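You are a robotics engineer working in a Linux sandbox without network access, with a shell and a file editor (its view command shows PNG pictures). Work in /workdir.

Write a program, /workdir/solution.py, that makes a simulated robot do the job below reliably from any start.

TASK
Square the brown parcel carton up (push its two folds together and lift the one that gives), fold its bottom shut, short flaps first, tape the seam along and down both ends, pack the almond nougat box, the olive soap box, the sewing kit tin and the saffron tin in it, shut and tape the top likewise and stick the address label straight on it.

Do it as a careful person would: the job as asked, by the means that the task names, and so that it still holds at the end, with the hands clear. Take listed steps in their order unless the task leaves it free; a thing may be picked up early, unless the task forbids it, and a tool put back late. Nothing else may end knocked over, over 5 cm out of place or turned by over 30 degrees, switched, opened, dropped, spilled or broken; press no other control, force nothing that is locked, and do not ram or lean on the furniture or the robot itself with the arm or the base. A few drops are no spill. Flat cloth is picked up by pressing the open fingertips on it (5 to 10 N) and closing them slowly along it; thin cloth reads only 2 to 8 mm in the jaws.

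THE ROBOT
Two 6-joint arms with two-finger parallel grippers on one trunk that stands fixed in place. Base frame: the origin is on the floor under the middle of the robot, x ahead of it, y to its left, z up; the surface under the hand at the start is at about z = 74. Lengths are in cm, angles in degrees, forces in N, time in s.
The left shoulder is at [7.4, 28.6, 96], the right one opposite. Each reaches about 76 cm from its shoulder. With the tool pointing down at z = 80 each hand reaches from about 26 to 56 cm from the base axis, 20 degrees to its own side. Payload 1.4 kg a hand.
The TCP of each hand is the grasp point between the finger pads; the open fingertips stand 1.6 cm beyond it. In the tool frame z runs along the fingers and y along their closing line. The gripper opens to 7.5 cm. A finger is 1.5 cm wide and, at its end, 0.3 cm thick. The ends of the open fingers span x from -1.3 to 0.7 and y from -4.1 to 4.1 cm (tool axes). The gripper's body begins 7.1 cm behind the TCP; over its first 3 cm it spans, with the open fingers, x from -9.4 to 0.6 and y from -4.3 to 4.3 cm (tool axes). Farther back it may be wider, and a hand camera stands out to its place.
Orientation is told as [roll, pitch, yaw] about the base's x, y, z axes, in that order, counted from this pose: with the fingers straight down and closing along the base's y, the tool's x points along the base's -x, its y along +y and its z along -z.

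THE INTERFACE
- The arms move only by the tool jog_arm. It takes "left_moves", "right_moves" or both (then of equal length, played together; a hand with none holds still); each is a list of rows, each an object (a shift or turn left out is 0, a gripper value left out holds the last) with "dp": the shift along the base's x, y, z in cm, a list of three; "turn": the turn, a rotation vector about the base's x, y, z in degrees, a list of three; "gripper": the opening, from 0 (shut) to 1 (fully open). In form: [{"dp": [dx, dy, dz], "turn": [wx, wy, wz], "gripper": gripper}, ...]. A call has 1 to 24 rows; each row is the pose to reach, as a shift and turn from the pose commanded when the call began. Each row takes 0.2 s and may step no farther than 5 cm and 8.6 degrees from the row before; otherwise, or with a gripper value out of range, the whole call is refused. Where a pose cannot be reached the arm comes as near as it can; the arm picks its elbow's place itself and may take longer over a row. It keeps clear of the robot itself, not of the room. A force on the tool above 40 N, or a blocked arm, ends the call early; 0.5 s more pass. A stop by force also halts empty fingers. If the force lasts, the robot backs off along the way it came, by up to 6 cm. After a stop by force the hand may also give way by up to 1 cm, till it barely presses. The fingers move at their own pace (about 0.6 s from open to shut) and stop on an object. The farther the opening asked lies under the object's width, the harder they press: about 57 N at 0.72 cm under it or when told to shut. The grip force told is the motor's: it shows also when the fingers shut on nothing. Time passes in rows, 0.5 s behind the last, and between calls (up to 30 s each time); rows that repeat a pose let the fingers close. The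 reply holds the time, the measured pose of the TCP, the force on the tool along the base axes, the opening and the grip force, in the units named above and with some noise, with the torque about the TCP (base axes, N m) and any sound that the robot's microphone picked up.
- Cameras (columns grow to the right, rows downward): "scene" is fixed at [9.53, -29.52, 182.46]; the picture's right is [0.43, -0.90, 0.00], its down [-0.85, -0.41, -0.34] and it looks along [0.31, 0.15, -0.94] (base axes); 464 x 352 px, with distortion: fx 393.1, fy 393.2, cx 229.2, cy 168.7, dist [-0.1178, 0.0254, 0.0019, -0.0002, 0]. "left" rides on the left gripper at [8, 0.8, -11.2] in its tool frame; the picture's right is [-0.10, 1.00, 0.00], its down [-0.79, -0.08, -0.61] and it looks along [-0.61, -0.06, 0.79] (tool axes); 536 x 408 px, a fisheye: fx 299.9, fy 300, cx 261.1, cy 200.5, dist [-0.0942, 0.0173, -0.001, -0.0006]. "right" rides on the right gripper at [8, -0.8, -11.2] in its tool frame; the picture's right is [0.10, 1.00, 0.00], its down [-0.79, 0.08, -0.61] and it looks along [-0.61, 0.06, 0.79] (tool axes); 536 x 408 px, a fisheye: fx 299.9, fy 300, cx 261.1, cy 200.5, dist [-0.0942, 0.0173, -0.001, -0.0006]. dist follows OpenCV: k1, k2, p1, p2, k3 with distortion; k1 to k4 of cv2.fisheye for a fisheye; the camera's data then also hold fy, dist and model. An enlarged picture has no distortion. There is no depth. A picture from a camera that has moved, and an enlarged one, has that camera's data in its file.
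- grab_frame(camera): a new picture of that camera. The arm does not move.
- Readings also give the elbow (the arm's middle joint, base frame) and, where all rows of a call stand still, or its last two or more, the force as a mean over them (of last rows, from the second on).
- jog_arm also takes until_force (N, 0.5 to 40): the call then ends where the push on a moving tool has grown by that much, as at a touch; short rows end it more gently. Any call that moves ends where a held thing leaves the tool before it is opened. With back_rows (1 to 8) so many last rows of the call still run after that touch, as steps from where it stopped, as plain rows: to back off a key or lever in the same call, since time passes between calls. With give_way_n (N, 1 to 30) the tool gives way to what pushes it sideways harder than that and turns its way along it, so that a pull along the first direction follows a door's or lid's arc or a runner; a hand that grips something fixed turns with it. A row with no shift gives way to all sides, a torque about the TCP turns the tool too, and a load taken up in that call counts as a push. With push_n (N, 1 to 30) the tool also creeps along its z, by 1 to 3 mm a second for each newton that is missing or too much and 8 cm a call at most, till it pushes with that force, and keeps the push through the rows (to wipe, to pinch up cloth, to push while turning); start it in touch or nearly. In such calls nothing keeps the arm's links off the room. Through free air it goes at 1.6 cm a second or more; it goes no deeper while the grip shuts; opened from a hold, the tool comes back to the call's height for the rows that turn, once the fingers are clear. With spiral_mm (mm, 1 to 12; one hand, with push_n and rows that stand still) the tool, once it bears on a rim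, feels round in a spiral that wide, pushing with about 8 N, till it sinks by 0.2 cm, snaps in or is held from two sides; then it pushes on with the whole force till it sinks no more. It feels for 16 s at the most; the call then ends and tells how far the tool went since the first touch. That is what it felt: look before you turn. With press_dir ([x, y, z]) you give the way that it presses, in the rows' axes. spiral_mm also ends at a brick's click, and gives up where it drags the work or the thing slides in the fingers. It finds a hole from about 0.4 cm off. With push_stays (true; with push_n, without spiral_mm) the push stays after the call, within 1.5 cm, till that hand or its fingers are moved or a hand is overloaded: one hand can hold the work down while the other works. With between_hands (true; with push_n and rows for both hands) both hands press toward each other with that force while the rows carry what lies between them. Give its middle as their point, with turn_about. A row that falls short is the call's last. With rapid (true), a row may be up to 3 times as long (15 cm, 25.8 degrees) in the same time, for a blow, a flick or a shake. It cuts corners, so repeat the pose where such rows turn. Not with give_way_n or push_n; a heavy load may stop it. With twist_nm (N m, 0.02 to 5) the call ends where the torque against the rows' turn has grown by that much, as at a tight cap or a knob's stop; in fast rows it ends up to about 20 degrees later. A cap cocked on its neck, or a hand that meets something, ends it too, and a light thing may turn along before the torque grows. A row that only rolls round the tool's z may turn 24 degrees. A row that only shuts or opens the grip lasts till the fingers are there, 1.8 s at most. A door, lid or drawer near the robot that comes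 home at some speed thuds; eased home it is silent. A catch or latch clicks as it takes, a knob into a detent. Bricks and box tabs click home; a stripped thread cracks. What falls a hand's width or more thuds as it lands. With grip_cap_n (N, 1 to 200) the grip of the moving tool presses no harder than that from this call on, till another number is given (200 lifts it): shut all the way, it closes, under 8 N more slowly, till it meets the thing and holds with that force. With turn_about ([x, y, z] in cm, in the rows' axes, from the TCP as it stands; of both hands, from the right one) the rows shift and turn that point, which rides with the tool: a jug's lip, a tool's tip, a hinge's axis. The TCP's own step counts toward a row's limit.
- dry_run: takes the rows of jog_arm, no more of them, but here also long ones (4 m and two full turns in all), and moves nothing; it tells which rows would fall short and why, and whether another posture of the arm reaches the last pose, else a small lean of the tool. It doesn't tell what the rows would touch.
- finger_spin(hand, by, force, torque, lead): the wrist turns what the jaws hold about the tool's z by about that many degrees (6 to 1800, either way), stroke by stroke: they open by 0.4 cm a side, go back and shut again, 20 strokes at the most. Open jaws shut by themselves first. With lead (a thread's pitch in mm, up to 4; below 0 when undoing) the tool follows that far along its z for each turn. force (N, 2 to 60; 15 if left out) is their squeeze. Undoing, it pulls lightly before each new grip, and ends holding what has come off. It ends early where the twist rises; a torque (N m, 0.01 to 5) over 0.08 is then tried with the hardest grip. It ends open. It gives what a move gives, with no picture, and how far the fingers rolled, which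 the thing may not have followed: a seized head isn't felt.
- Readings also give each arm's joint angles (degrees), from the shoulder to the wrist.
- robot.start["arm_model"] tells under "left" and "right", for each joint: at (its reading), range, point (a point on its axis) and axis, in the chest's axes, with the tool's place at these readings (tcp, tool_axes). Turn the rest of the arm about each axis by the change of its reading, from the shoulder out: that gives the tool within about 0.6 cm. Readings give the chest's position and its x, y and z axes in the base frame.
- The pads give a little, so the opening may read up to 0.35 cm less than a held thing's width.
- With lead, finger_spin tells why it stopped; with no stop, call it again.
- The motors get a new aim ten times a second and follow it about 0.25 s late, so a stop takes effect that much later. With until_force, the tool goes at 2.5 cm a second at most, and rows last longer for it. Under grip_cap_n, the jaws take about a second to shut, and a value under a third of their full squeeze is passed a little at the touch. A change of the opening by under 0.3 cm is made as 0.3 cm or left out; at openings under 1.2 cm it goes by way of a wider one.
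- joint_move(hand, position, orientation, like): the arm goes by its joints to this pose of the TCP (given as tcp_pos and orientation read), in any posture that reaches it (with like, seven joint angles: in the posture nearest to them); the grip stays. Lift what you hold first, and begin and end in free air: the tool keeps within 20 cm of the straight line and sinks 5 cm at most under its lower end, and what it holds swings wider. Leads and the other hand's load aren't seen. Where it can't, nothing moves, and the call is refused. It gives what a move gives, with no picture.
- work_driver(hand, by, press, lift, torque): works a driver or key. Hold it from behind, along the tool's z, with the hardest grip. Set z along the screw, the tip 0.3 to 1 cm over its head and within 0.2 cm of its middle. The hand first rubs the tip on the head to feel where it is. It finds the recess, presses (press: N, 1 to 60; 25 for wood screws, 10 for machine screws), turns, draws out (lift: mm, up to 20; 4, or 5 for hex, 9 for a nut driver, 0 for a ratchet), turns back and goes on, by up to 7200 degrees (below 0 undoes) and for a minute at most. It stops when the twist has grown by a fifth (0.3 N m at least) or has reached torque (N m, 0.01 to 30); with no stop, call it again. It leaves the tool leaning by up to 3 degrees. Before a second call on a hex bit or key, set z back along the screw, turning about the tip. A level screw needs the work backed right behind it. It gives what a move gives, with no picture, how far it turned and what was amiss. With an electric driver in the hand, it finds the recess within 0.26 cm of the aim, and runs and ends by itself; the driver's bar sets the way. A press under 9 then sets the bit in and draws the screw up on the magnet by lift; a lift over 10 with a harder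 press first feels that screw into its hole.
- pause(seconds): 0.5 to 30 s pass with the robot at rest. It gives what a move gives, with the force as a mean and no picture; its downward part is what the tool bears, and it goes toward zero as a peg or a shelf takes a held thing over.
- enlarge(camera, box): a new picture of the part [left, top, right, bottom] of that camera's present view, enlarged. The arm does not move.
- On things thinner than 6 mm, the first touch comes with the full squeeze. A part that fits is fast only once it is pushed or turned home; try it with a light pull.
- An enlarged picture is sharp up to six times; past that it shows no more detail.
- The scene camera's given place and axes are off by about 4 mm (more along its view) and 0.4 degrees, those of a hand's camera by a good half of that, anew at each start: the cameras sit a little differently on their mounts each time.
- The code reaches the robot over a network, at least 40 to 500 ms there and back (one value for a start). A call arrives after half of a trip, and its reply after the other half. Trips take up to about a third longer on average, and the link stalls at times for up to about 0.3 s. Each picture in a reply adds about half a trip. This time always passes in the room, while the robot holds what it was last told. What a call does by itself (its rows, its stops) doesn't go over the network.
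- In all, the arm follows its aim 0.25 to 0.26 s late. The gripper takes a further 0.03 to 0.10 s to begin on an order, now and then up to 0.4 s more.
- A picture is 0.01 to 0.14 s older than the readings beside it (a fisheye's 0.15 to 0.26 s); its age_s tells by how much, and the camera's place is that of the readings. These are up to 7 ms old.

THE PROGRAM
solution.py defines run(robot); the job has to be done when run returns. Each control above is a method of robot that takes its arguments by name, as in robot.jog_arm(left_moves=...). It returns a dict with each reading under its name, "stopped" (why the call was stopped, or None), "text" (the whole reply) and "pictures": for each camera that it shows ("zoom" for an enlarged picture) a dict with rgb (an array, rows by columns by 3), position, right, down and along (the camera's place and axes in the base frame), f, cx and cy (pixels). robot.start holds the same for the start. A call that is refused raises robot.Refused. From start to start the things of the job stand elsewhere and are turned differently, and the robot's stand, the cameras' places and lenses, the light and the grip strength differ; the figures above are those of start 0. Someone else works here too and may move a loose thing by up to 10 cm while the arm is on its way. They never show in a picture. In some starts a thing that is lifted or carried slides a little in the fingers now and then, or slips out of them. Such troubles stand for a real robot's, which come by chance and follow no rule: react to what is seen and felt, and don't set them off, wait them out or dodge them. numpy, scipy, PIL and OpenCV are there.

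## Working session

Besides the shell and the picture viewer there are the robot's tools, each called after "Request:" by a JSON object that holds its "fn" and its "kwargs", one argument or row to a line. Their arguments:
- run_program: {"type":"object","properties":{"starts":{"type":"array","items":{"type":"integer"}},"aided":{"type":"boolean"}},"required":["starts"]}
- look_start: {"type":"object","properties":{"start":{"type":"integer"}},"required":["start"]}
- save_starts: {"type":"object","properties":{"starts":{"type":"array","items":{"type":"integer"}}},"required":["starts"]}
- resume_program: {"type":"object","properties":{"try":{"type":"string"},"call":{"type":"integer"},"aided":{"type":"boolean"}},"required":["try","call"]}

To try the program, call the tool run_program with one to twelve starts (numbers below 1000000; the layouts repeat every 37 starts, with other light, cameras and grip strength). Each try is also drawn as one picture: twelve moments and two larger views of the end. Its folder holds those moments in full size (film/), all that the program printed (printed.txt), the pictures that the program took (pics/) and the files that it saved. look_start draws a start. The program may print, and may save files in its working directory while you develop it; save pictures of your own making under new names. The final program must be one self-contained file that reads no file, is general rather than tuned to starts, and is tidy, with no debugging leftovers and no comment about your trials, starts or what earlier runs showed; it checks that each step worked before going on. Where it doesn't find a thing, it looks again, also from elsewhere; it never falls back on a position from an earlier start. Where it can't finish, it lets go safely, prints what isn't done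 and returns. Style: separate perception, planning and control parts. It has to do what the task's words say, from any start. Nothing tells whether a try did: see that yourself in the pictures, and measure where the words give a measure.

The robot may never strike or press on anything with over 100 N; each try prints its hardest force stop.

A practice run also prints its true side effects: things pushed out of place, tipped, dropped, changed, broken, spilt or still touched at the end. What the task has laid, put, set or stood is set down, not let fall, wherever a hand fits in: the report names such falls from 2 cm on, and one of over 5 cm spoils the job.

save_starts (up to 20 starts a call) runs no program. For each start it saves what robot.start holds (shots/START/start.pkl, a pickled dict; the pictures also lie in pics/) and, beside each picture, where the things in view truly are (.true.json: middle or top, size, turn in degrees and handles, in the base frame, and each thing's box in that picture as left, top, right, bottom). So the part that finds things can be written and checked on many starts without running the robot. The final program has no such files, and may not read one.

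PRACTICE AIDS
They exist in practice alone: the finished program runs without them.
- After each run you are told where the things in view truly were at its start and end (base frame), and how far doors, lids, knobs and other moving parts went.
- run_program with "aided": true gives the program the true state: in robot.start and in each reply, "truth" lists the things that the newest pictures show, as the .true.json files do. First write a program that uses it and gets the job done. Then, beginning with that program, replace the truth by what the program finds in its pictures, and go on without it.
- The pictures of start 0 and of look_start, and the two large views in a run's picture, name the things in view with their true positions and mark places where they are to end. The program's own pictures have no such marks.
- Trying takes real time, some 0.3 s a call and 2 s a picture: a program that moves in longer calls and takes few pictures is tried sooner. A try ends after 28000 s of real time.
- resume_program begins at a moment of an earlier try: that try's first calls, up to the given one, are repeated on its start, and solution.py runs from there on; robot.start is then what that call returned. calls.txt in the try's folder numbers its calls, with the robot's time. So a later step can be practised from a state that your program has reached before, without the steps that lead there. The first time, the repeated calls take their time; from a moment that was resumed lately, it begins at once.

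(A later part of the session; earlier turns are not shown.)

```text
truly, at the start (base frame, cm): almond nougat box middle [45.6, -35.4, 75.3], turned -72.0 degrees; brown parcel carton inside top [41.8, 7.3, 82.8], turned -95.0 degrees; olive soap box middle [32.7, -28.2, 75.7], turned 17.0 degrees; sewing kit tin middle [63.5, -32.7, 75.2], turned 71.0 degrees; saffron tin middle [64.3, -13.1, 75.2], turned -153.0 degrees; address label middle [51.4, 46.4, 81.5], turned -69.0 degrees; brown parcel carton left bottom flap middle [37.6, 11.2, 74.9], turned to 0.0 degrees (shut 90.0, open 0.0); brown parcel carton front bottom flap middle [36.9, 7.7, 74.2], turned to 0.0 degrees (shut 90.0, open 0.0); softener insert middle [42.5, -48.6, 75.9], turned -87.0 degrees; drawer front panel middle [38.3, -65.0, 77.6], turned -90.0 degrees; brown parcel carton left wall middle [46.5, 10.4, 74.9], turned to 2.0 degrees (shut 90.0, open 0.0); brown parcel carton back bottom flap middle [35.4, -9.2, 75.2], turned to 0.0 degrees (shut 90.0, open 0.0); brown parcel carton left top flap middle [55.5, 9.6, 74.9], turned to 0.0 degrees (shut 90.0, open 0.0); brown parcel carton right bottom flap middle [35.4, -12.8, 74.5], turned to -0.0 degrees (shut 90.0, open 0.0); brown parcel carton back wall middle [44.7, -10.1, 75.2], turned to 178.0 degrees (shut 90.0, open 0.0); brown parcel carton front top flap middle [55.5, 6.0, 74.2], turned to 0.0 degrees (shut 90.0, open 0.0)
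truly, at the end (base frame, cm): brown parcel carton middle [50.5, 3.7, 79.2], turned -91.0 degrees; address label middle [38.1, 3.5, 84.5], turned 179.0 degrees; brown parcel carton left top flap middle [42.1, 11.4, 83.9], turned to 89.9 degrees (shut 90.0, open 0.0); brown parcel carton left wall middle [42.0, 15.7, 79.2], turned to 88.0 degrees (shut 90.0, open 0.0); brown parcel carton back top flap middle [37.5, 3.3, 84.3], turned to 90.2 degrees (shut 90.0, open 0.0); drawer front panel middle [38.3, -65.0, 77.6], turned -90.0 degrees; softener insert middle [42.5, -48.6, 75.9], turned -87.0 degrees; brown parcel carton back wall middle [33.2, 3.4, 79.2], turned to 92.0 degrees (shut 90.0, open 0.0); brown parcel carton front top flap middle [46.2, 3.7, 84.3], turned to 90.2 degrees (shut 90.0, open 0.0); red tape gun middle [51.2, 30.6, 76.9], turned 1.0 degrees
truly, parts that move: brown parcel carton left bottom flap turns from 90 (shut) to 0 (open) degrees: 0 at the start, -0.3 to 146.6 on the way, 89.7 at the end; brown parcel carton front bottom flap turns from 90 (shut) to 0 (open) degrees: 0 at the start, -1.5 to 90.3 on the way, 90 at the end; brown parcel carton left wall turns from 90 (shut) to 0 (open) degrees: 2 at the start, 2 to 135 on the way, 88 at the end; brown parcel carton back bottom flap turns from 90 (shut) to 0 (open) degrees: 0 at the start, -2.6 to 90.5 on the way, 90 at the end; brown parcel carton left top flap turns from 90 (shut) to 0 (open) degrees: 0 at the start, -0.1 to 112 on the way, 89.9 at the end; brown parcel carton right bottom flap turns from 90 (shut) to 0 (open) degrees: -0 at the start, -1 to 167.4 on the way, 89.7 at the end; brown parcel carton back wall turns from 90 (shut) to 0 (open) degrees: 178 at the start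, 45 to 178 on the way, 92 at the end; brown parcel carton front top flap turns from 90 (shut) to 0 (open) degrees: 0 at the start, -1.8 to 90.3 on the way, 90.2 at the end
The parcel is packed, taped and labelled.

start 377: the program ran to its end; ended at 1536 s after 462 calls; force stops 0; side effects: none; picture: runs/165_start377/film.png
truly, at the start (base frame, cm): brown parcel carton middle [46.0, 4.5, 74.2], turned -90.0 degrees; almond nougat box middle [60.4, -43.7, 75.3], turned -1.0 degrees; brown parcel carton inside top [41.5, 4.5, 82.8], turned -90.0 degrees; olive soap box middle [39.0, -31.2, 75.7], turned -88.0 degrees; sewing kit tin middle [51.2, -30.5, 75.2], turned -71.0 degrees; saffron tin middle [36.4, -46.7, 75.2], turned -98.0 degrees; address label middle [50.5, 42.5, 81.5], turned -90.0 degrees; label feeder middle [53.1, 42.5, 77.7], turned -90.0 degrees; softener insert middle [42.5, -53.6, 75.9], turned -87.0 degrees; red tape gun middle [49.4, 26.5, 76.9], turned 0.0 degrees; drawer front panel middle [38.3, -70.0, 77.6], turned -90.0 degrees; liquid detergent gate middle [55.0, -54.0, 76.8], turned -85.0 degrees; brown parcel carton left bottom flap middle [37.0, 8.0, 74.9], turned to 0.0 degrees (shut 90.0, open 0.0); brown parcel carton left wall middle [46.0, 8.0, 74.9], turned to 2.0 degrees (shut 90.0, open 0.0); brown parcel carton front bottom flap middle [36.6, 4.5, 74.2], turned to 0.0 degrees (shut 90.0, open 0.0); brown parcel carton right bottom flap middle [37.0, -16.0, 74.5], turned to -0.0 degrees (shut 90.0, open 0.0)
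truly, at the end (base frame, cm): brown parcel carton middle [50.3, 4.0, 79.2], turned -88.0 degrees; address label middle [37.0, 3.5, 84.5], turned -179.0 degrees; softener insert middle [42.5, -53.6, 75.9], turned -87.0 degrees; drawer front panel middle [38.3, -70.0, 77.6], turned -90.0 degrees; brown parcel carton left wall middle [41.1, 15.6, 79.2], turned to 88.5 degrees (shut 90.0, open 0.0); brown parcel carton left top flap middle [41.4, 11.3, 83.9], turned to 89.9 degrees (shut 90.0, open 0.0); label feeder middle [53.1, 42.5, 77.7], turned -90.0 degrees; red tape gun middle [49.2, 26.7, 76.9], turned 0.0 degrees
truly, parts that move: brown parcel carton left bottom flap turns from 90 (shut) to 0 (open) degrees: 0 at the start, -0.1 to 149.1 on the way, 89.7 at the end; brown parcel carton left wall turns from 90 (shut) to 0 (open) degrees: 2 at the start, 2 to 135 on the way, 88.5 at the end; brown parcel carton front bottom flap turns from 90 (shut) to 0 (open) degrees: 0 at the start, -1.4 to 90.3 on the way, 90 at the end; brown parcel carton right bottom flap turns from 90 (shut) to 0 (open) degrees: -0 at the start, -1.1 to 164.9 on the way, 89.7 at the end; brown parcel carton back bottom flap turns from 90 (shut) to 0 (open) degrees: 0 at the start, -3.3 to 90.5 on the way, 90 at the end; brown parcel carton back wall turns from 90 (shut) to 0 (open) degrees: 178 at the start, 45 to 178 on the way, 91.5 at the end; brown parcel carton left top flap turns from 90 (shut) to 0 (open) degrees: 0 at the start, 0 to 112 on the way, 89.9 at the end; brown parcel carton front top flap turns from 90 (shut) to 0 (open) degrees: 0 at the start, -2.4 to 90.3 on the way, 90.2 at the end
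The parcel is packed, taped and labelled.

start 384: the program ran to its end; ended at 1827 s after 664 calls; force stops 0; side effects: none; picture: runs/165_start384/film.png
truly, at the start (base frame, cm): almond nougat box middle [31.1, -30.5, 75.3], turned -79.0 degrees; brown parcel carton inside top [33.8, 15.4, 82.8], turned -94.0 degrees; olive soap box middle [28.4, -18.6, 75.7], turned -62.0 degrees; sewing kit tin middle [43.5, -23.0, 75.2], turned -175.0 degrees; saffron tin middle [55.2, -34.4, 75.2], turned -93.0 degrees; address label middle [44.2, 52.5, 81.5], turned -76.0 degrees; brown parcel carton left bottom flap middle [29.5, 19.2, 74.9], turned to 0.0 degrees (shut 90.0, open 0.0); brown parcel carton front bottom flap middle [28.9, 15.8, 74.2], turned to 0.0 degrees (shut 90.0, open 0.0); brown parcel carton left wall middle [38.5, 18.6, 74.9], turned to 2.0 degrees (shut 90.0, open 0.0); brown parcel carton back bottom flap middle [27.7, -1.2, 75.2], turned to 0.0 degrees (shut 90.0, open 0.0); brown parcel carton back wall middle [37.0, -1.9, 75.2], turned to 178.0 degrees (shut 90.0, open 0.0); brown parcel carton left top flap middle [47.5, 17.9, 74.9], turned to 0.0 degrees (shut 90.0, open 0.0); brown parcel carton front top flap middle [47.6, 14.4, 74.2], turned to 0.0 degrees (shut 90.0, open 0.0); brown parcel carton back top flap middle [46.4, -2.5, 75.2], turned to 0.0 degrees (shut 90.0, open 0.0); red tape gun middle [45.3, 36.9, 76.9], turned 1.0 degrees; softener insert middle [37.5, -43.6, 75.9], turned -87.0 degrees
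truly, at the end (base frame, cm): brown parcel carton middle [48.4, 7.7, 79.2], turned -88.0 degrees; address label middle [36.1, 7.2, 84.5], turned -179.0 degrees; drawer front panel middle [33.3, -60.0, 77.6], turned -90.0 degrees; softener insert middle [37.5, -43.6, 75.9], turned -87.0 degrees; label feeder middle [46.7, 53.2, 77.7], turned -76.0 degrees; brown parcel carton left wall middle [39.4, 19.3, 79.2], turned to 88.2 degrees (shut 90.0, open 0.0); red tape gun middle [45.4, 37.0, 76.9], turned 0.0 degrees; brown parcel carton left top flap middle [39.6, 15.0, 83.9], turned to 89.9 degrees (shut 90.0, open 0.0); liquid detergent gate middle [50.0, -44.0, 76.8], turned -85.0 degrees; bleach insert middle [36.5, -75.9, 75.9], turned -94.0 degrees
truly, parts that move: brown parcel carton left bottom flap turns from 90 (shut) to 0 (open) degrees: 0 at the start, -0.2 to 147.3 on the way, 89.7 at the end; brown parcel carton front bottom flap turns from 90 (shut) to 0 (open) degrees: 0 at the start, -0.3 to 90.3 on the way, 90 at the end; brown parcel carton left wall turns from 90 (shut) to 0 (open) degrees: 2 at the start, 2 to 135 on the way, 88.2 at the end; brown parcel carton back bottom flap turns from 90 (shut) to 0 (open) degrees: 0 at the start, -4.1 to 90.4 on the way, 90 at the end; brown parcel carton back wall turns from 90 (shut) to 0 (open) degrees: 178 at the start, 45 to 178 on the way, 91.8 at the end; brown parcel carton left top flap turns from 90 (shut) to 0 (open) degrees: 0 at the start, -0.1 to 112 on the way, 89.9 at the end; brown parcel carton front top flap turns from 90 (shut) to 0 (open) degrees: 0 at the start, -27.5 to 90.3 on the way, 90.2 at the end; brown parcel carton back top flap turns from 90 (shut) to 0 (open) degrees: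 0 at the start, 0 to 90.3 on the way, 90.1 at the end
The parcel is packed, taped and labelled.

start 387: the program ran to its end; ended at 1472 s after 481 calls; force stops 5, the hardest at 40 N; side effects: none; picture: runs/165_start387/film.png
truly, at the start (base frame, cm): almond nougat box middle [45.5, -45.2, 75.3], turned -98.0 degrees; brown parcel carton inside top [43.3, -5.7, 82.8], turned -79.0 degrees; olive soap box middle [61.1, -38.1, 75.7], turned -139.0 degrees; sewing kit tin middle [69.4, -49.5, 75.2], turned 84.0 degrees; saffron tin middle [69.7, -25.8, 75.2], turned -154.0 degrees; address label middle [61.8, 37.8, 81.5], turned -107.0 degrees; brown parcel carton left bottom flap middle [38.2, -3.1, 74.9], turned to 0.0 degrees (shut 90.0, open 0.0); brown parcel carton front bottom flap middle [38.5, -6.6, 74.2], turned to 0.0 degrees (shut 90.0, open 0.0); brown parcel carton left wall middle [47.0, -1.4, 74.9], turned to 2.0 degrees (shut 90.0, open 0.0); softener insert middle [52.5, -58.6, 75.9], turned -87.0 degrees; drawer front panel middle [48.3, -75.0, 77.6], turned -90.0 degrees; brown parcel carton left top flap middle [55.9, 0.3, 74.9], turned to 0.0 degrees (shut 90.0, open 0.0); brown parcel carton front top flap middle [56.9, -3.1, 74.2], turned to 0.0 degrees (shut 90.0, open 0.0); brown parcel carton back bottom flap middle [41.7, -23.3, 75.2], turned to 0.0 degrees (shut 90.0, open 0.0); brown parcel carton right bottom flap middle [42.7, -26.6, 74.5], turned to -0.0 degrees (shut 90.0, open 0.0); brown parcel carton back wall middle [50.9, -21.5, 75.2], turned to 178.0 degrees (shut 90.0, open 0.0)
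truly, at the end (base frame, cm): brown parcel carton middle [53.3, -2.8, 79.2], turned -87.0 degrees; address label middle [40.1, -3.5, 84.5], turned -179.0 degrees; brown parcel carton left top flap middle [44.4, 4.3, 83.9], turned to 89.9 degrees (shut 90.0, open 0.0); brown parcel carton left wall middle [44.0, 8.6, 79.2], turned to 87.9 degrees (shut 90.0, open 0.0); brown parcel carton back top flap middle [40.3, -4.0, 84.3], turned to 90.2 degrees (shut 90.0, open 0.0)
truly, parts that move: brown parcel carton left bottom flap turns from 90 (shut) to 0 (open) degrees: 0 at the start, 0 to 157.8 on the way, 89.7 at the end; brown parcel carton front bottom flap turns from 90 (shut) to 0 (open) degrees: 0 at the start, -0.3 to 90.4 on the way, 90 at the end; brown parcel carton left wall turns from 90 (shut) to 0 (open) degrees: 2 at the start, 2 to 135 on the way, 87.9 at the end; brown parcel carton left top flap turns from 90 (shut) to 0 (open) degrees: 0 at the start, -0.1 to 118.1 on the way, 89.9 at the end; brown parcel carton front top flap turns from 90 (shut) to 0 (open) degrees: 0 at the start, -3.3 to 90.3 on the way, 90.2 at the end; brown parcel carton back bottom flap turns from 90 (shut) to 0 (open) degrees: 0 at the start, -3.6 to 90.4 on the way, 90 at the end; brown parcel carton right bottom flap turns from 90 (shut) to 0 (open) degrees: -0 at the start, -0.9 to 160.2 on the way, 89.7 at the end; brown parcel carton back wall turns from 90 (shut) to 0 (open) degrees: 178 at the start, 45 to 178 on the way, 92.1 at the end
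The parcel is packed, taped and labelled.

start 388: the program ran to its end; ended at 1380 s after 479 calls; force stops 0; side effects: none; picture: runs/165_start388/film.png
truly, at the start (base frame, cm): almond nougat box middle [30.0, -35.0, 75.3], turned -88.0 degrees; brown parcel carton inside top [31.5, 9.5, 82.8], turned -90.0 degrees; olive soap box middle [35.4, -26.9, 75.7], turned 72.0 degrees; sewing kit tin middle [54.3, -27.3, 75.2], turned -151.0 degrees; saffron tin middle [44.1, -38.3, 75.2], turned 39.0 degrees; address label middle [40.5, 47.5, 81.5], turned -90.0 degrees; brown parcel carton left bottom flap middle [27.0, 13.0, 74.9], turned to 0.0 degrees (shut 90.0, open 0.0); brown parcel carton front bottom flap middle [26.6, 9.5, 74.2], turned to 0.0 degrees (shut 90.0, open 0.0); brown parcel carton left wall middle [36.0, 13.0, 74.9], turned to 2.0 degrees (shut 90.0, open 0.0); brown parcel carton back bottom flap middle [26.6, -7.5, 75.2], turned to 0.0 degrees (shut 90.0, open 0.0); brown parcel carton back wall middle [36.0, -7.5, 75.2], turned to 178.0 degrees (shut 90.0, open 0.0); brown parcel carton back top flap middle [45.4, -7.5, 75.2], turned to 0.0 degrees (shut 90.0, open 0.0); brown parcel carton left top flap middle [45.0, 13.0, 74.9], turned to 0.0 degrees (shut 90.0, open 0.0); brown parcel carton front top flap middle [45.4, 9.5, 74.2], turned to 0.0 degrees (shut 90.0, open 0.0); red tape gun middle [39.4, 31.5, 76.9], turned 0.0 degrees; softener insert middle [32.5, -48.6, 75.9], turned -87.0 degrees
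truly, at the end (base frame, cm): brown parcel carton middle [50.1, 7.9, 79.2], turned -88.0 degrees; address label middle [37.0, 7.3, 84.5], turned -176.0 degrees; brown parcel carton left top flap middle [41.3, 15.2, 83.9], turned to 89.9 degrees (shut 90.0, open 0.0); drawer front panel middle [28.3, -65.0, 77.6], turned -90.0 degrees; softener insert middle [32.5, -48.6, 75.9], turned -87.0 degrees; brown parcel carton left wall middle [41.0, 19.5, 79.2], turned to 87.8 degrees (shut 90.0, open 0.0); brown parcel carton back top flap middle [37.1, 6.9, 84.3], turned to 90.2 degrees (shut 90.0, open 0.0); red tape gun middle [39.3, 31.7, 76.9], turned -1.0 degrees; brown parcel carton back wall middle [32.8, 6.8, 79.2], turned to 92.2 degrees (shut 90.0, open 0.0); brown parcel carton front top flap middle [45.8, 7.8, 84.3], turned to 90.2 degrees (shut 90.0, open 0.0); liquid detergent gate middle [45.0, -49.0, 76.8], turned -85.0 degrees; label feeder middle [43.1, 47.5, 77.7], turned -90.0 degrees; brown parcel carton back bottom flap middle [37.1, 6.9, 74.2], turned to 90.0 degrees (shut 90.0, open 0.0); brown parcel carton right top flap middle [41.5, -0.6, 83.0], turned to 101.9 degrees (shut 90.0, open 0.0); soap drawer body middle [44.6, -65.0, 76.4], turned -90.0 degrees
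truly, parts that move: brown parcel carton left bottom flap turns from 90 (shut) to 0 (open) degrees: 0 at the start, 0 to 148 on the way, 89.7 at the end; brown parcel carton front bottom flap turns from 90 (shut) to 0 (open) degrees: 0 at the start, -1.1 to 90.3 on the way, 90 at the end; brown parcel carton left wall turns from 90 (shut) to 0 (open) degrees: 2 at the start, 2 to 135 on the way, 87.8 at the end; brown parcel carton back bottom flap turns from 90 (shut) to 0 (open) degrees: 0 at the start, -3.5 to 90.4 on the way, 90 at the end; brown parcel carton back wall turns from 90 (shut) to 0 (open) degrees: 178 at the start, 45 to 178 on the way, 92.2 at the end; brown parcel carton back top flap turns from 90 (shut) to 0 (open) degrees: 0 at the start, -0.5 to 90.3 on the way, 90.2 at the end; brown parcel carton left top flap turns from 90 (shut) to 0 (open) degrees: 0 at the start, -0.1 to 112 on the way, 89.9 at the end; brown parcel carton front top flap turns from 90 (shut) to 0 (open) degrees: 0 at the start, -7.3 to 90.3 on the way, 90.2 at the end
The parcel is packed, taped and labelled.

start 389: the program ran to its end; ended at 1427 s after 453 calls; force stops 0; side effects: none; picture: runs/165_start389/film.png
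truly, at the start (base frame, cm): almond nougat box middle [27.3, -37.5, 75.3], turned 31.0 degrees; brown parcel carton inside top [33.0, 9.1, 82.8], turned -92.0 degrees; olive soap box middle [31.7, -24.3, 75.7], turned 166.0 degrees; sewing kit tin middle [56.1, -33.9, 75.2], turned -158.0 degrees; saffron tin middle [44.3, -34.0, 75.2], turned -137.0 degrees; address label middle [50.7, 47.4, 81.5], turned -81.0 degrees; brown parcel carton left bottom flap middle [28.6, 12.8, 74.9], turned to 0.0 degrees (shut 90.0, open 0.0); brown parcel carton front bottom flap middle [28.1, 9.3, 74.2], turned to 0.0 degrees (shut 90.0, open 0.0); brown parcel carton left wall middle [37.6, 12.4, 74.9], turned to 2.0 degrees (shut 90.0, open 0.0); brown parcel carton back wall middle [36.8, -8.0, 75.2], turned to 178.0 degrees (shut 90.0, open 0.0); brown parcel carton back bottom flap middle [27.4, -7.7, 75.2], turned to 0.0 degrees (shut 90.0, open 0.0); brown parcel carton left top flap middle [46.6, 12.1, 74.9], turned to 0.0 degrees (shut 90.0, open 0.0); brown parcel carton back top flap middle [46.1, -8.4, 75.2], turned to 0.0 degrees (shut 90.0, open 0.0); brown parcel carton front top flap middle [46.8, 8.6, 74.2], turned to 0.0 degrees (shut 90.0, open 0.0); red tape gun middle [39.7, 30.9, 76.9], turned 4.0 degrees; softener insert middle [32.5, -48.6, 75.9], turned -87.0 degrees
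truly, at the end (base frame, cm): brown parcel carton middle [49.8, 4.9, 79.2], turned -93.0 degrees; address label middle [37.7, 5.2, 84.5], turned 176.0 degrees; drawer front panel middle [28.3, -65.0, 77.6], turned -90.0 degrees; softener insert middle [32.5, -48.6, 75.9], turned -87.0 degrees; brown parcel carton left top flap middle [41.6, 12.9, 83.9], turned to 89.9 degrees (shut 90.0, open 0.0); brown parcel carton left wall middle [41.7, 17.2, 79.2], turned to 87.8 degrees (shut 90.0, open 0.0); brown parcel carton back top flap middle [36.7, 4.9, 84.3], turned to 90.2 degrees (shut 90.0, open 0.0); red tape gun middle [39.7, 31.1, 76.9], turned 4.0 degrees; brown parcel carton back wall middle [32.4, 5.2, 79.2], turned to 92.2 degrees (shut 90.0, open 0.0); liquid detergent gate middle [45.0, -49.0, 76.8], turned -85.0 degrees; brown parcel carton front top flap middle [45.4, 5.1, 84.3], turned to 90.2 degrees (shut 90.0, open 0.0); brown parcel carton left bottom flap middle [41.6, 12.9, 74.5], turned to 89.7 degrees (shut 90.0, open 0.0); soap drawer body middle [44.6, -65.0, 76.4], turned -90.0 degrees; brown parcel carton right top flap middle [40.5, -2.9, 83.0], turned to 102.4 degrees (shut 90.0, open 0.0)
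truly, parts that move: brown parcel carton left bottom flap turns from 90 (shut) to 0 (open) degrees: 0 at the start, -0.2 to 146.1 on the way, 89.7 at the end; brown parcel carton front bottom flap turns from 90 (shut) to 0 (open) degrees: 0 at the start, -1.5 to 90.3 on the way, 90 at the end; brown parcel carton left wall turns from 90 (shut) to 0 (open) degrees: 2 at the start, 2 to 135 on the way, 87.8 at the end; brown parcel carton back wall turns from 90 (shut) to 0 (open) degrees: 178 at the start, 45 to 178 on the way, 92.2 at the end; brown parcel carton back bottom flap turns from 90 (shut) to 0 (open) degrees: 0 at the start, -4.1 to 90.5 on the way, 90 at the end; brown parcel carton left top flap turns from 90 (shut) to 0 (open) degrees: 0 at the start, -0.1 to 112 on the way, 89.9 at the end; brown parcel carton back top flap turns from 90 (shut) to 0 (open) degrees: 0 at the start, -1.3 to 90.3 on the way, 90.2 at the end; brown parcel carton front top flap turns from 90 (shut) to 0 (open) degrees: 0 at the start, -2.4 to 90.3 on the way, 90.2 at the end
The parcel is packed, taped and labelled.

start 391: the program ran to its end; ended at 1269 s after 457 calls; force stops 0; side effects: none; picture: runs/165_start391/film.png
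truly, at the start (base frame, cm): almond nougat box middle [48.0, -33.3, 75.3], turned -58.0 degrees; brown parcel carton inside top [31.3, 4.2, 82.8], turned -85.0 degrees; olive soap box middle [34.5, -30.2, 75.7], turned -128.0 degrees; sewing kit tin middle [70.3, -30.6, 75.2], turned 71.0 degrees; saffron tin middle [62.2, -44.7, 75.2], turned 102.0 degrees; address label middle [41.9, 43.1, 81.5], turned -95.0 degrees; brown parcel carton left wall middle [35.4, 8.2, 74.9], turned to 2.0 degrees (shut 90.0, open 0.0); brown parcel carton left bottom flap middle [26.4, 7.3, 74.9], turned to 0.0 degrees (shut 90.0, open 0.0); drawer front panel middle [38.3, -70.0, 77.6], turned -90.0 degrees; softener insert middle [42.5, -53.6, 75.9], turned -87.0 degrees; brown parcel carton front bottom flap middle [26.4, 3.8, 74.2], turned to 0.0 degrees (shut 90.0, open 0.0); brown parcel carton left top flap middle [44.4, 9.0, 74.9], turned to 0.0 degrees (shut 90.0, open 0.0); brown parcel carton front top flap middle [45.1, 5.6, 74.2], turned to 0.0 degrees (shut 90.0, open 0.0); liquid detergent gate middle [55.0, -54.0, 76.8], turned -85.0 degrees; brown parcel carton back wall middle [37.3, -12.2, 75.2], turned to 178.0 degrees (shut 90.0, open 0.0); brown parcel carton back bottom flap middle [28.0, -13.1, 75.2], turned to 0.0 degrees (shut 90.0, open 0.0)
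truly, at the end (base frame, cm): brown parcel carton middle [50.5, 3.2, 79.2], turned -89.0 degrees; address label middle [37.2, 2.9, 84.5], turned -180.0 degrees; brown parcel carton left top flap middle [41.8, 10.7, 83.9], turned to 89.9 degrees (shut 90.0, open 0.0); brown parcel carton left wall middle [41.7, 15.0, 79.2], turned to 88.1 degrees (shut 90.0, open 0.0); brown parcel carton back top flap middle [37.4, 2.5, 84.3], turned to 90.2 degrees (shut 90.0, open 0.0); softener insert middle [42.5, -53.6, 75.9], turned -87.0 degrees; label feeder middle [44.4, 42.9, 77.7], turned -96.0 degrees; brown parcel carton back wall middle [33.1, 2.5, 79.2], turned to 91.9 degrees (shut 90.0, open 0.0); drawer front panel middle [38.3, -70.0, 77.6], turned -90.0 degrees; brown parcel carton front top flap middle [46.1, 3.1, 84.3], turned to 90.2 degrees (shut 90.0, open 0.0); red tape gun middle [52.1, 25.6, 76.9], turned 0.0 degrees; brown parcel carton back bottom flap middle [37.4, 2.5, 74.2], turned to 90.0 degrees (shut 90.0, open 0.0)
truly, parts that move: brown parcel carton left wall turns from 90 (shut) to 0 (open) degrees: 2 at the start, 2 to 135 on the way, 88.1 at the end; brown parcel carton left bottom flap turns from 90 (shut) to 0 (open) degrees: 0 at the start, 0 to 147 on the way, 89.7 at the end; brown parcel carton front bottom flap turns from 90 (shut) to 0 (open) degrees: 0 at the start, -2.7 to 90.3 on the way, 90 at the end; brown parcel carton left top flap turns from 90 (shut) to 0 (open) degrees: 0 at the start, -0.1 to 112 on the way, 89.9 at the end; brown parcel carton front top flap turns from 90 (shut) to 0 (open) degrees: 0 at the start, -2.5 to 90.3 on the way, 90.2 at the end; brown parcel carton back wall turns from 90 (shut) to 0 (open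) degrees: 178 at the start, 45 to 178 on the way, 91.9 at the end; brown parcel carton back bottom flap turns from 90 (shut) to 0 (open) degrees: 0 at the start, -4.6 to 90.5 on the way, 90 at the end; brown parcel carton back top flap turns from 90 (shut) to 0 (open) degrees: 0 at the start, -0.2 to 90.3 on the way, 90.2 at the end
The parcel is packed, taped and labelled.

start 394: the program ran to its end; ended at 1275 s after 440 calls; force stops 0; side effects: none; picture: runs/165_start394/film.png
truly, at the start (base frame, cm): almond nougat box middle [35.7, -37.5, 75.3], turned -15.0 degrees; brown parcel carton inside top [27.9, 9.3, 82.8], turned -88.0 degrees; olive soap box middle [26.5, -25.8, 75.7], turned -91.0 degrees; sewing kit tin middle [49.8, -22.2, 75.2], turned -78.0 degrees; saffron tin middle [49.6, -37.9, 75.2], turned 85.0 degrees; address label middle [50.1, 46.4, 81.5], turned -82.0 degrees; brown parcel carton left bottom flap middle [23.3, 12.7, 74.9], turned to 0.0 degrees (shut 90.0, open 0.0); brown parcel carton front bottom flap middle [23.0, 9.2, 74.2], turned to 0.0 degrees (shut 90.0, open 0.0); brown parcel carton left wall middle [32.3, 13.0, 74.9], turned to 2.0 degrees (shut 90.0, open 0.0); brown parcel carton back wall middle [32.9, -7.5, 75.2], turned to 178.0 degrees (shut 90.0, open 0.0); brown parcel carton back bottom flap middle [23.5, -7.8, 75.2], turned to 0.0 degrees (shut 90.0, open 0.0); brown parcel carton left top flap middle [41.3, 13.2, 74.9], turned to 0.0 degrees (shut 90.0, open 0.0); brown parcel carton back top flap middle [42.3, -7.2, 75.2], turned to 0.0 degrees (shut 90.0, open 0.0); brown parcel carton front top flap middle [41.8, 9.7, 74.2], turned to 0.0 degrees (shut 90.0, open 0.0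); red tape gun middle [46.4, 30.9, 76.9], turned -1.0 degrees; softener insert middle [32.5, -48.6, 75.9], turned -87.0 degrees
truly, at the end (base frame, cm): brown parcel carton middle [48.6, 7.1, 79.2], turned -86.0 degrees; address label middle [36.5, 6.1, 84.5], turned -176.0 degrees; brown parcel carton left top flap middle [39.4, 14.3, 83.9], turned to 89.9 degrees (shut 90.0, open 0.0); drawer front panel middle [28.3, -65.0, 77.6], turned -90.0 degrees; softener insert middle [32.5, -48.6, 75.9], turned -87.0 degrees; brown parcel carton left wall middle [39.1, 18.6, 79.2], turned to 89.6 degrees (shut 90.0, open 0.0); brown parcel carton back top flap middle [35.6, 6.1, 84.3], turned to 90.2 degrees (shut 90.0, open 0.0); brown parcel carton back wall middle [31.3, 5.8, 79.2], turned to 90.4 degrees (shut 90.0, open 0.0); brown parcel carton front top flap middle [44.3, 6.8, 84.3], turned to 90.2 degrees (shut 90.0, open 0.0); liquid detergent gate middle [45.0, -49.0, 76.8], turned -85.0 degrees; brown parcel carton left bottom flap middle [39.4, 14.3, 74.5], turned to 89.7 degrees (shut 90.0, open 0.0); red tape gun middle [46.0, 30.8, 76.9], turned -1.0 degrees; brown parcel carton right top flap middle [40.5, -1.5, 83.0], turned to 102.1 degrees (shut 90.0, open 0.0); soap drawer body middle [44.6, -65.0, 76.4], turned -90.0 degrees
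truly, parts that move: brown parcel carton left bottom flap turns from 90 (shut) to 0 (open) degrees: 0 at the start, -0.3 to 141.9 on the way, 89.7 at the end; brown parcel carton front bottom flap turns from 90 (shut) to 0 (open) degrees: 0 at the start, -1.5 to 90.5 on the way, 90 at the end; brown parcel carton left wall turns from 90 (shut) to 0 (open) degrees: 2 at the start, 2 to 135 on the way, 89.6 at the end; brown parcel carton back wall turns from 90 (shut) to 0 (open) degrees: 178 at the start, 45 to 178 on the way, 90.4 at the end; brown parcel carton back bottom flap turns from 90 (shut) to 0 (open) degrees: 0 at the start, -4.1 to 90.6 on the way, 90 at the end; brown parcel carton left top flap turns from 90 (shut) to 0 (open) degrees: 0 at the start, -0.1 to 112 on the way, 89.9 at the end; brown parcel carton back top flap turns from 90 (shut) to 0 (open) degrees: 0 at the start, -0.7 to 90.3 on the way, 90.2 at the end; brown parcel carton front top flap turns from 90 (shut) to 0 (open) degrees: 0 at the start, -2.4 to 90.3 on the way, 90.2 at the end
The parcel is packed, taped and labelled.

start 395: the program ran to its end; ended at 1227 s after 444 calls; force stops 0; side effects: none; picture: runs/165_start395/film.png
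truly, at the start (base frame, cm): almond nougat box middle [54.5, -29.9, 75.3], turned -53.0 degrees; brown parcel carton inside top [28.3, -0.3, 82.8], turned -86.0 degrees; olive soap box middle [36.2, -36.9, 75.7], turned 11.0 degrees; sewing kit tin middle [56.4, -43.0, 75.2], turned -67.0 degrees; saffron tin middle [27.4, -35.0, 75.2], turned -95.0 degrees; address label middle [39.7, 41.5, 81.5], turned -69.0 degrees; brown parcel carton left bottom flap middle [23.6, 2.9, 74.9], turned to 0.0 degrees (shut 90.0, open 0.0); brown parcel carton left wall middle [32.5, 3.5, 74.9], turned to 2.0 degrees (shut 90.0, open 0.0); brown parcel carton front bottom flap middle [23.4, -0.6, 74.2], turned to 0.0 degrees (shut 90.0, open 0.0); brown parcel carton left top flap middle [41.5, 4.2, 74.9], turned to 0.0 degrees (shut 90.0, open 0.0); brown parcel carton back bottom flap middle [24.6, -17.6, 75.2], turned to 0.0 degrees (shut 90.0, open 0.0); brown parcel carton back wall middle [34.0, -16.9, 75.2], turned to 178.0 degrees (shut 90.0, open 0.0); brown parcel carton front top flap middle [42.1, 0.7, 74.2], turned to 0.0 degrees (shut 90.0, open 0.0); brown parcel carton back top flap middle [43.4, -16.2, 75.2], turned to 0.0 degrees (shut 90.0, open 0.0); red tape gun middle [43.4, 26.1, 76.9], turned -3.0 degrees; softener insert middle [37.5, -53.6, 75.9], turned -87.0 degrees
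truly, at the end (base frame, cm): brown parcel carton middle [49.8, 5.3, 79.2], turned -88.0 degrees; address label middle [39.7, 41.5, 81.5], turned -69.0 degrees; label feeder middle [42.1, 42.4, 77.7], turned -69.0 degrees; softener insert middle [37.5, -53.6, 75.9], turned -87.0 degrees; drawer front panel middle [33.3, -70.0, 77.6], turned -90.0 degrees; brown parcel carton left wall middle [40.7, 16.9, 79.2], turned to 88.3 degrees (shut 90.0, open 0.0); brown parcel carton left top flap middle [40.9, 12.6, 83.9], turned to 90.0 degrees (shut 90.0, open 0.0); red tape gun middle [43.8, 26.2, 76.9], turned -3.0 degrees; liquid detergent gate middle [50.0, -54.0, 76.8], turned -85.0 degrees; brown parcel carton back top flap middle [36.8, 4.3, 84.3], turned to 90.2 degrees (shut 90.0, open 0.0)
truly, parts that move: brown parcel carton left bottom flap turns from 90 (shut) to 0 (open) degrees: 0 at the start, 0 to 149.4 on the way, 89.7 at the end; brown parcel carton left wall turns from 90 (shut) to 0 (open) degrees: 2 at the start, 2 to 135 on the way, 88.3 at the end; brown parcel carton front bottom flap turns from 90 (shut) to 0 (open) degrees: 0 at the start, -1.1 to 90.3 on the way, 90 at the end; brown parcel carton left top flap turns from 90 (shut) to 0 (open) degrees: 0 at the start, 0 to 112 on the way, 90 at the end; brown parcel carton back bottom flap turns from 90 (shut) to 0 (open) degrees: 0 at the start, -3.4 to 90.5 on the way, 90 at the end; brown parcel carton back wall turns from 90 (shut) to 0 (open) degrees: 178 at the start, 45 to 178 on the way, 91.7 at the end; brown parcel carton front top flap turns from 90 (shut) to 0 (open) degrees: 0 at the start, -7.7 to 90.3 on the way, 90.3 at the end; brown parcel carton back top flap turns from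 90 (shut) to 0 (open) degrees: 0 at the start, -1.4 to 90.3 on the way, 90.2 at the end
Stopped: the label does not come off its feeder. Not done: stick the label on
```

```bash
cd /workdir; cmp solution.py final_165.py && echo same; export OMP_NUM_THREADS=1 OPENBLAS_NUM_THREADS=1; cat /tmp/ends2.py; python /tmp/ends2.py 165; tail -62 runs/165_start395/calls.txt | awk '{printf "%s:%s:%s ", $1,$2,substr($4,1,4)}'
```

```text
same
exec(open('/workdir/tools/dv.py').read())
import sys
ims=[]
for d in sorted(glob.glob(f'/workdir/runs/{sys.argv[1]}_*')):
    F=sorted(glob.glob(d+'/pics/*zoom.png') or glob.glob(d.replace('runs','data')+'/pics/*zoom.png'),key=lambda f:int(f.split('/')[-1].split('_')[0]))
    im=np.array(Image.open(F[-1]).convert('RGB')); ims.append(label(np.ascontiguousarray((255*(im/255.)**0.75).astype(np.uint8)),d.split('/')[-1]))
montage(ims,4,400)
383:1086.8:jog_ 384:1086.9:enla 385:1092.0:jog_ 386:1092.0:enla 387:1097.1:jog_ 388:1097.1:enla 389:1099.7:jog_ 390:1101.6:jog_ 391:1103.0:jog_ 392:1104.0:jog_ 393:1107.2:jog_ 394:1111.5:jog_ 395:1114.5:jog_ 396:1116.1:jog_ 397:1120.5:jog_ 398:1124.1:jog_ 399:1125.5:jog_ 400:1128.1:jog_ 401:1131.1:jog_ 402:1132.5:jog_ 403:1132.6:grab 404:1134.8:jog_ 405:1136.2:jog_ 406:1136.3:grab 407:1142.5:jog_ 408:1145.3:jog_ 409:1149.7:jog_ 410:1151.0:jog_ 411:1152.4:jog_ 412:1155.6:jog_ 413:1155.7:enla 414:1161.9:jog_ 415:1163.0:jog_ 416:1163.1:grab 417:1163.2:grab 418:1168.8:jog_ 419:1169.9:jog_ 420:1170.0:enla 421:1177.5:jog_ 422:1179.1:jog_ 423:1184.5:jog_ 424:1186.5:jog_ 425:1190.7:jog_ 426:1190.8:enla 427:1195.2:jog_ 428:1195.2:grab 429:1199.2:jog_ 430:1199.3:enla 431:1203.3:jog_ 432:1203.4:grab 433:1207.4:jog_ 434:1207.5:enla 435:1211.5:jog_ 436:1211.6:grab 437:1215.6:jog_ 438:1215.7:enla 439:1217.2:jog_ 440:1218.6:jog_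 441:1220.8:jog_ 442:1222.9:jog_ 443:1224.8:jog_ 444:1226.6:jog_ 
```

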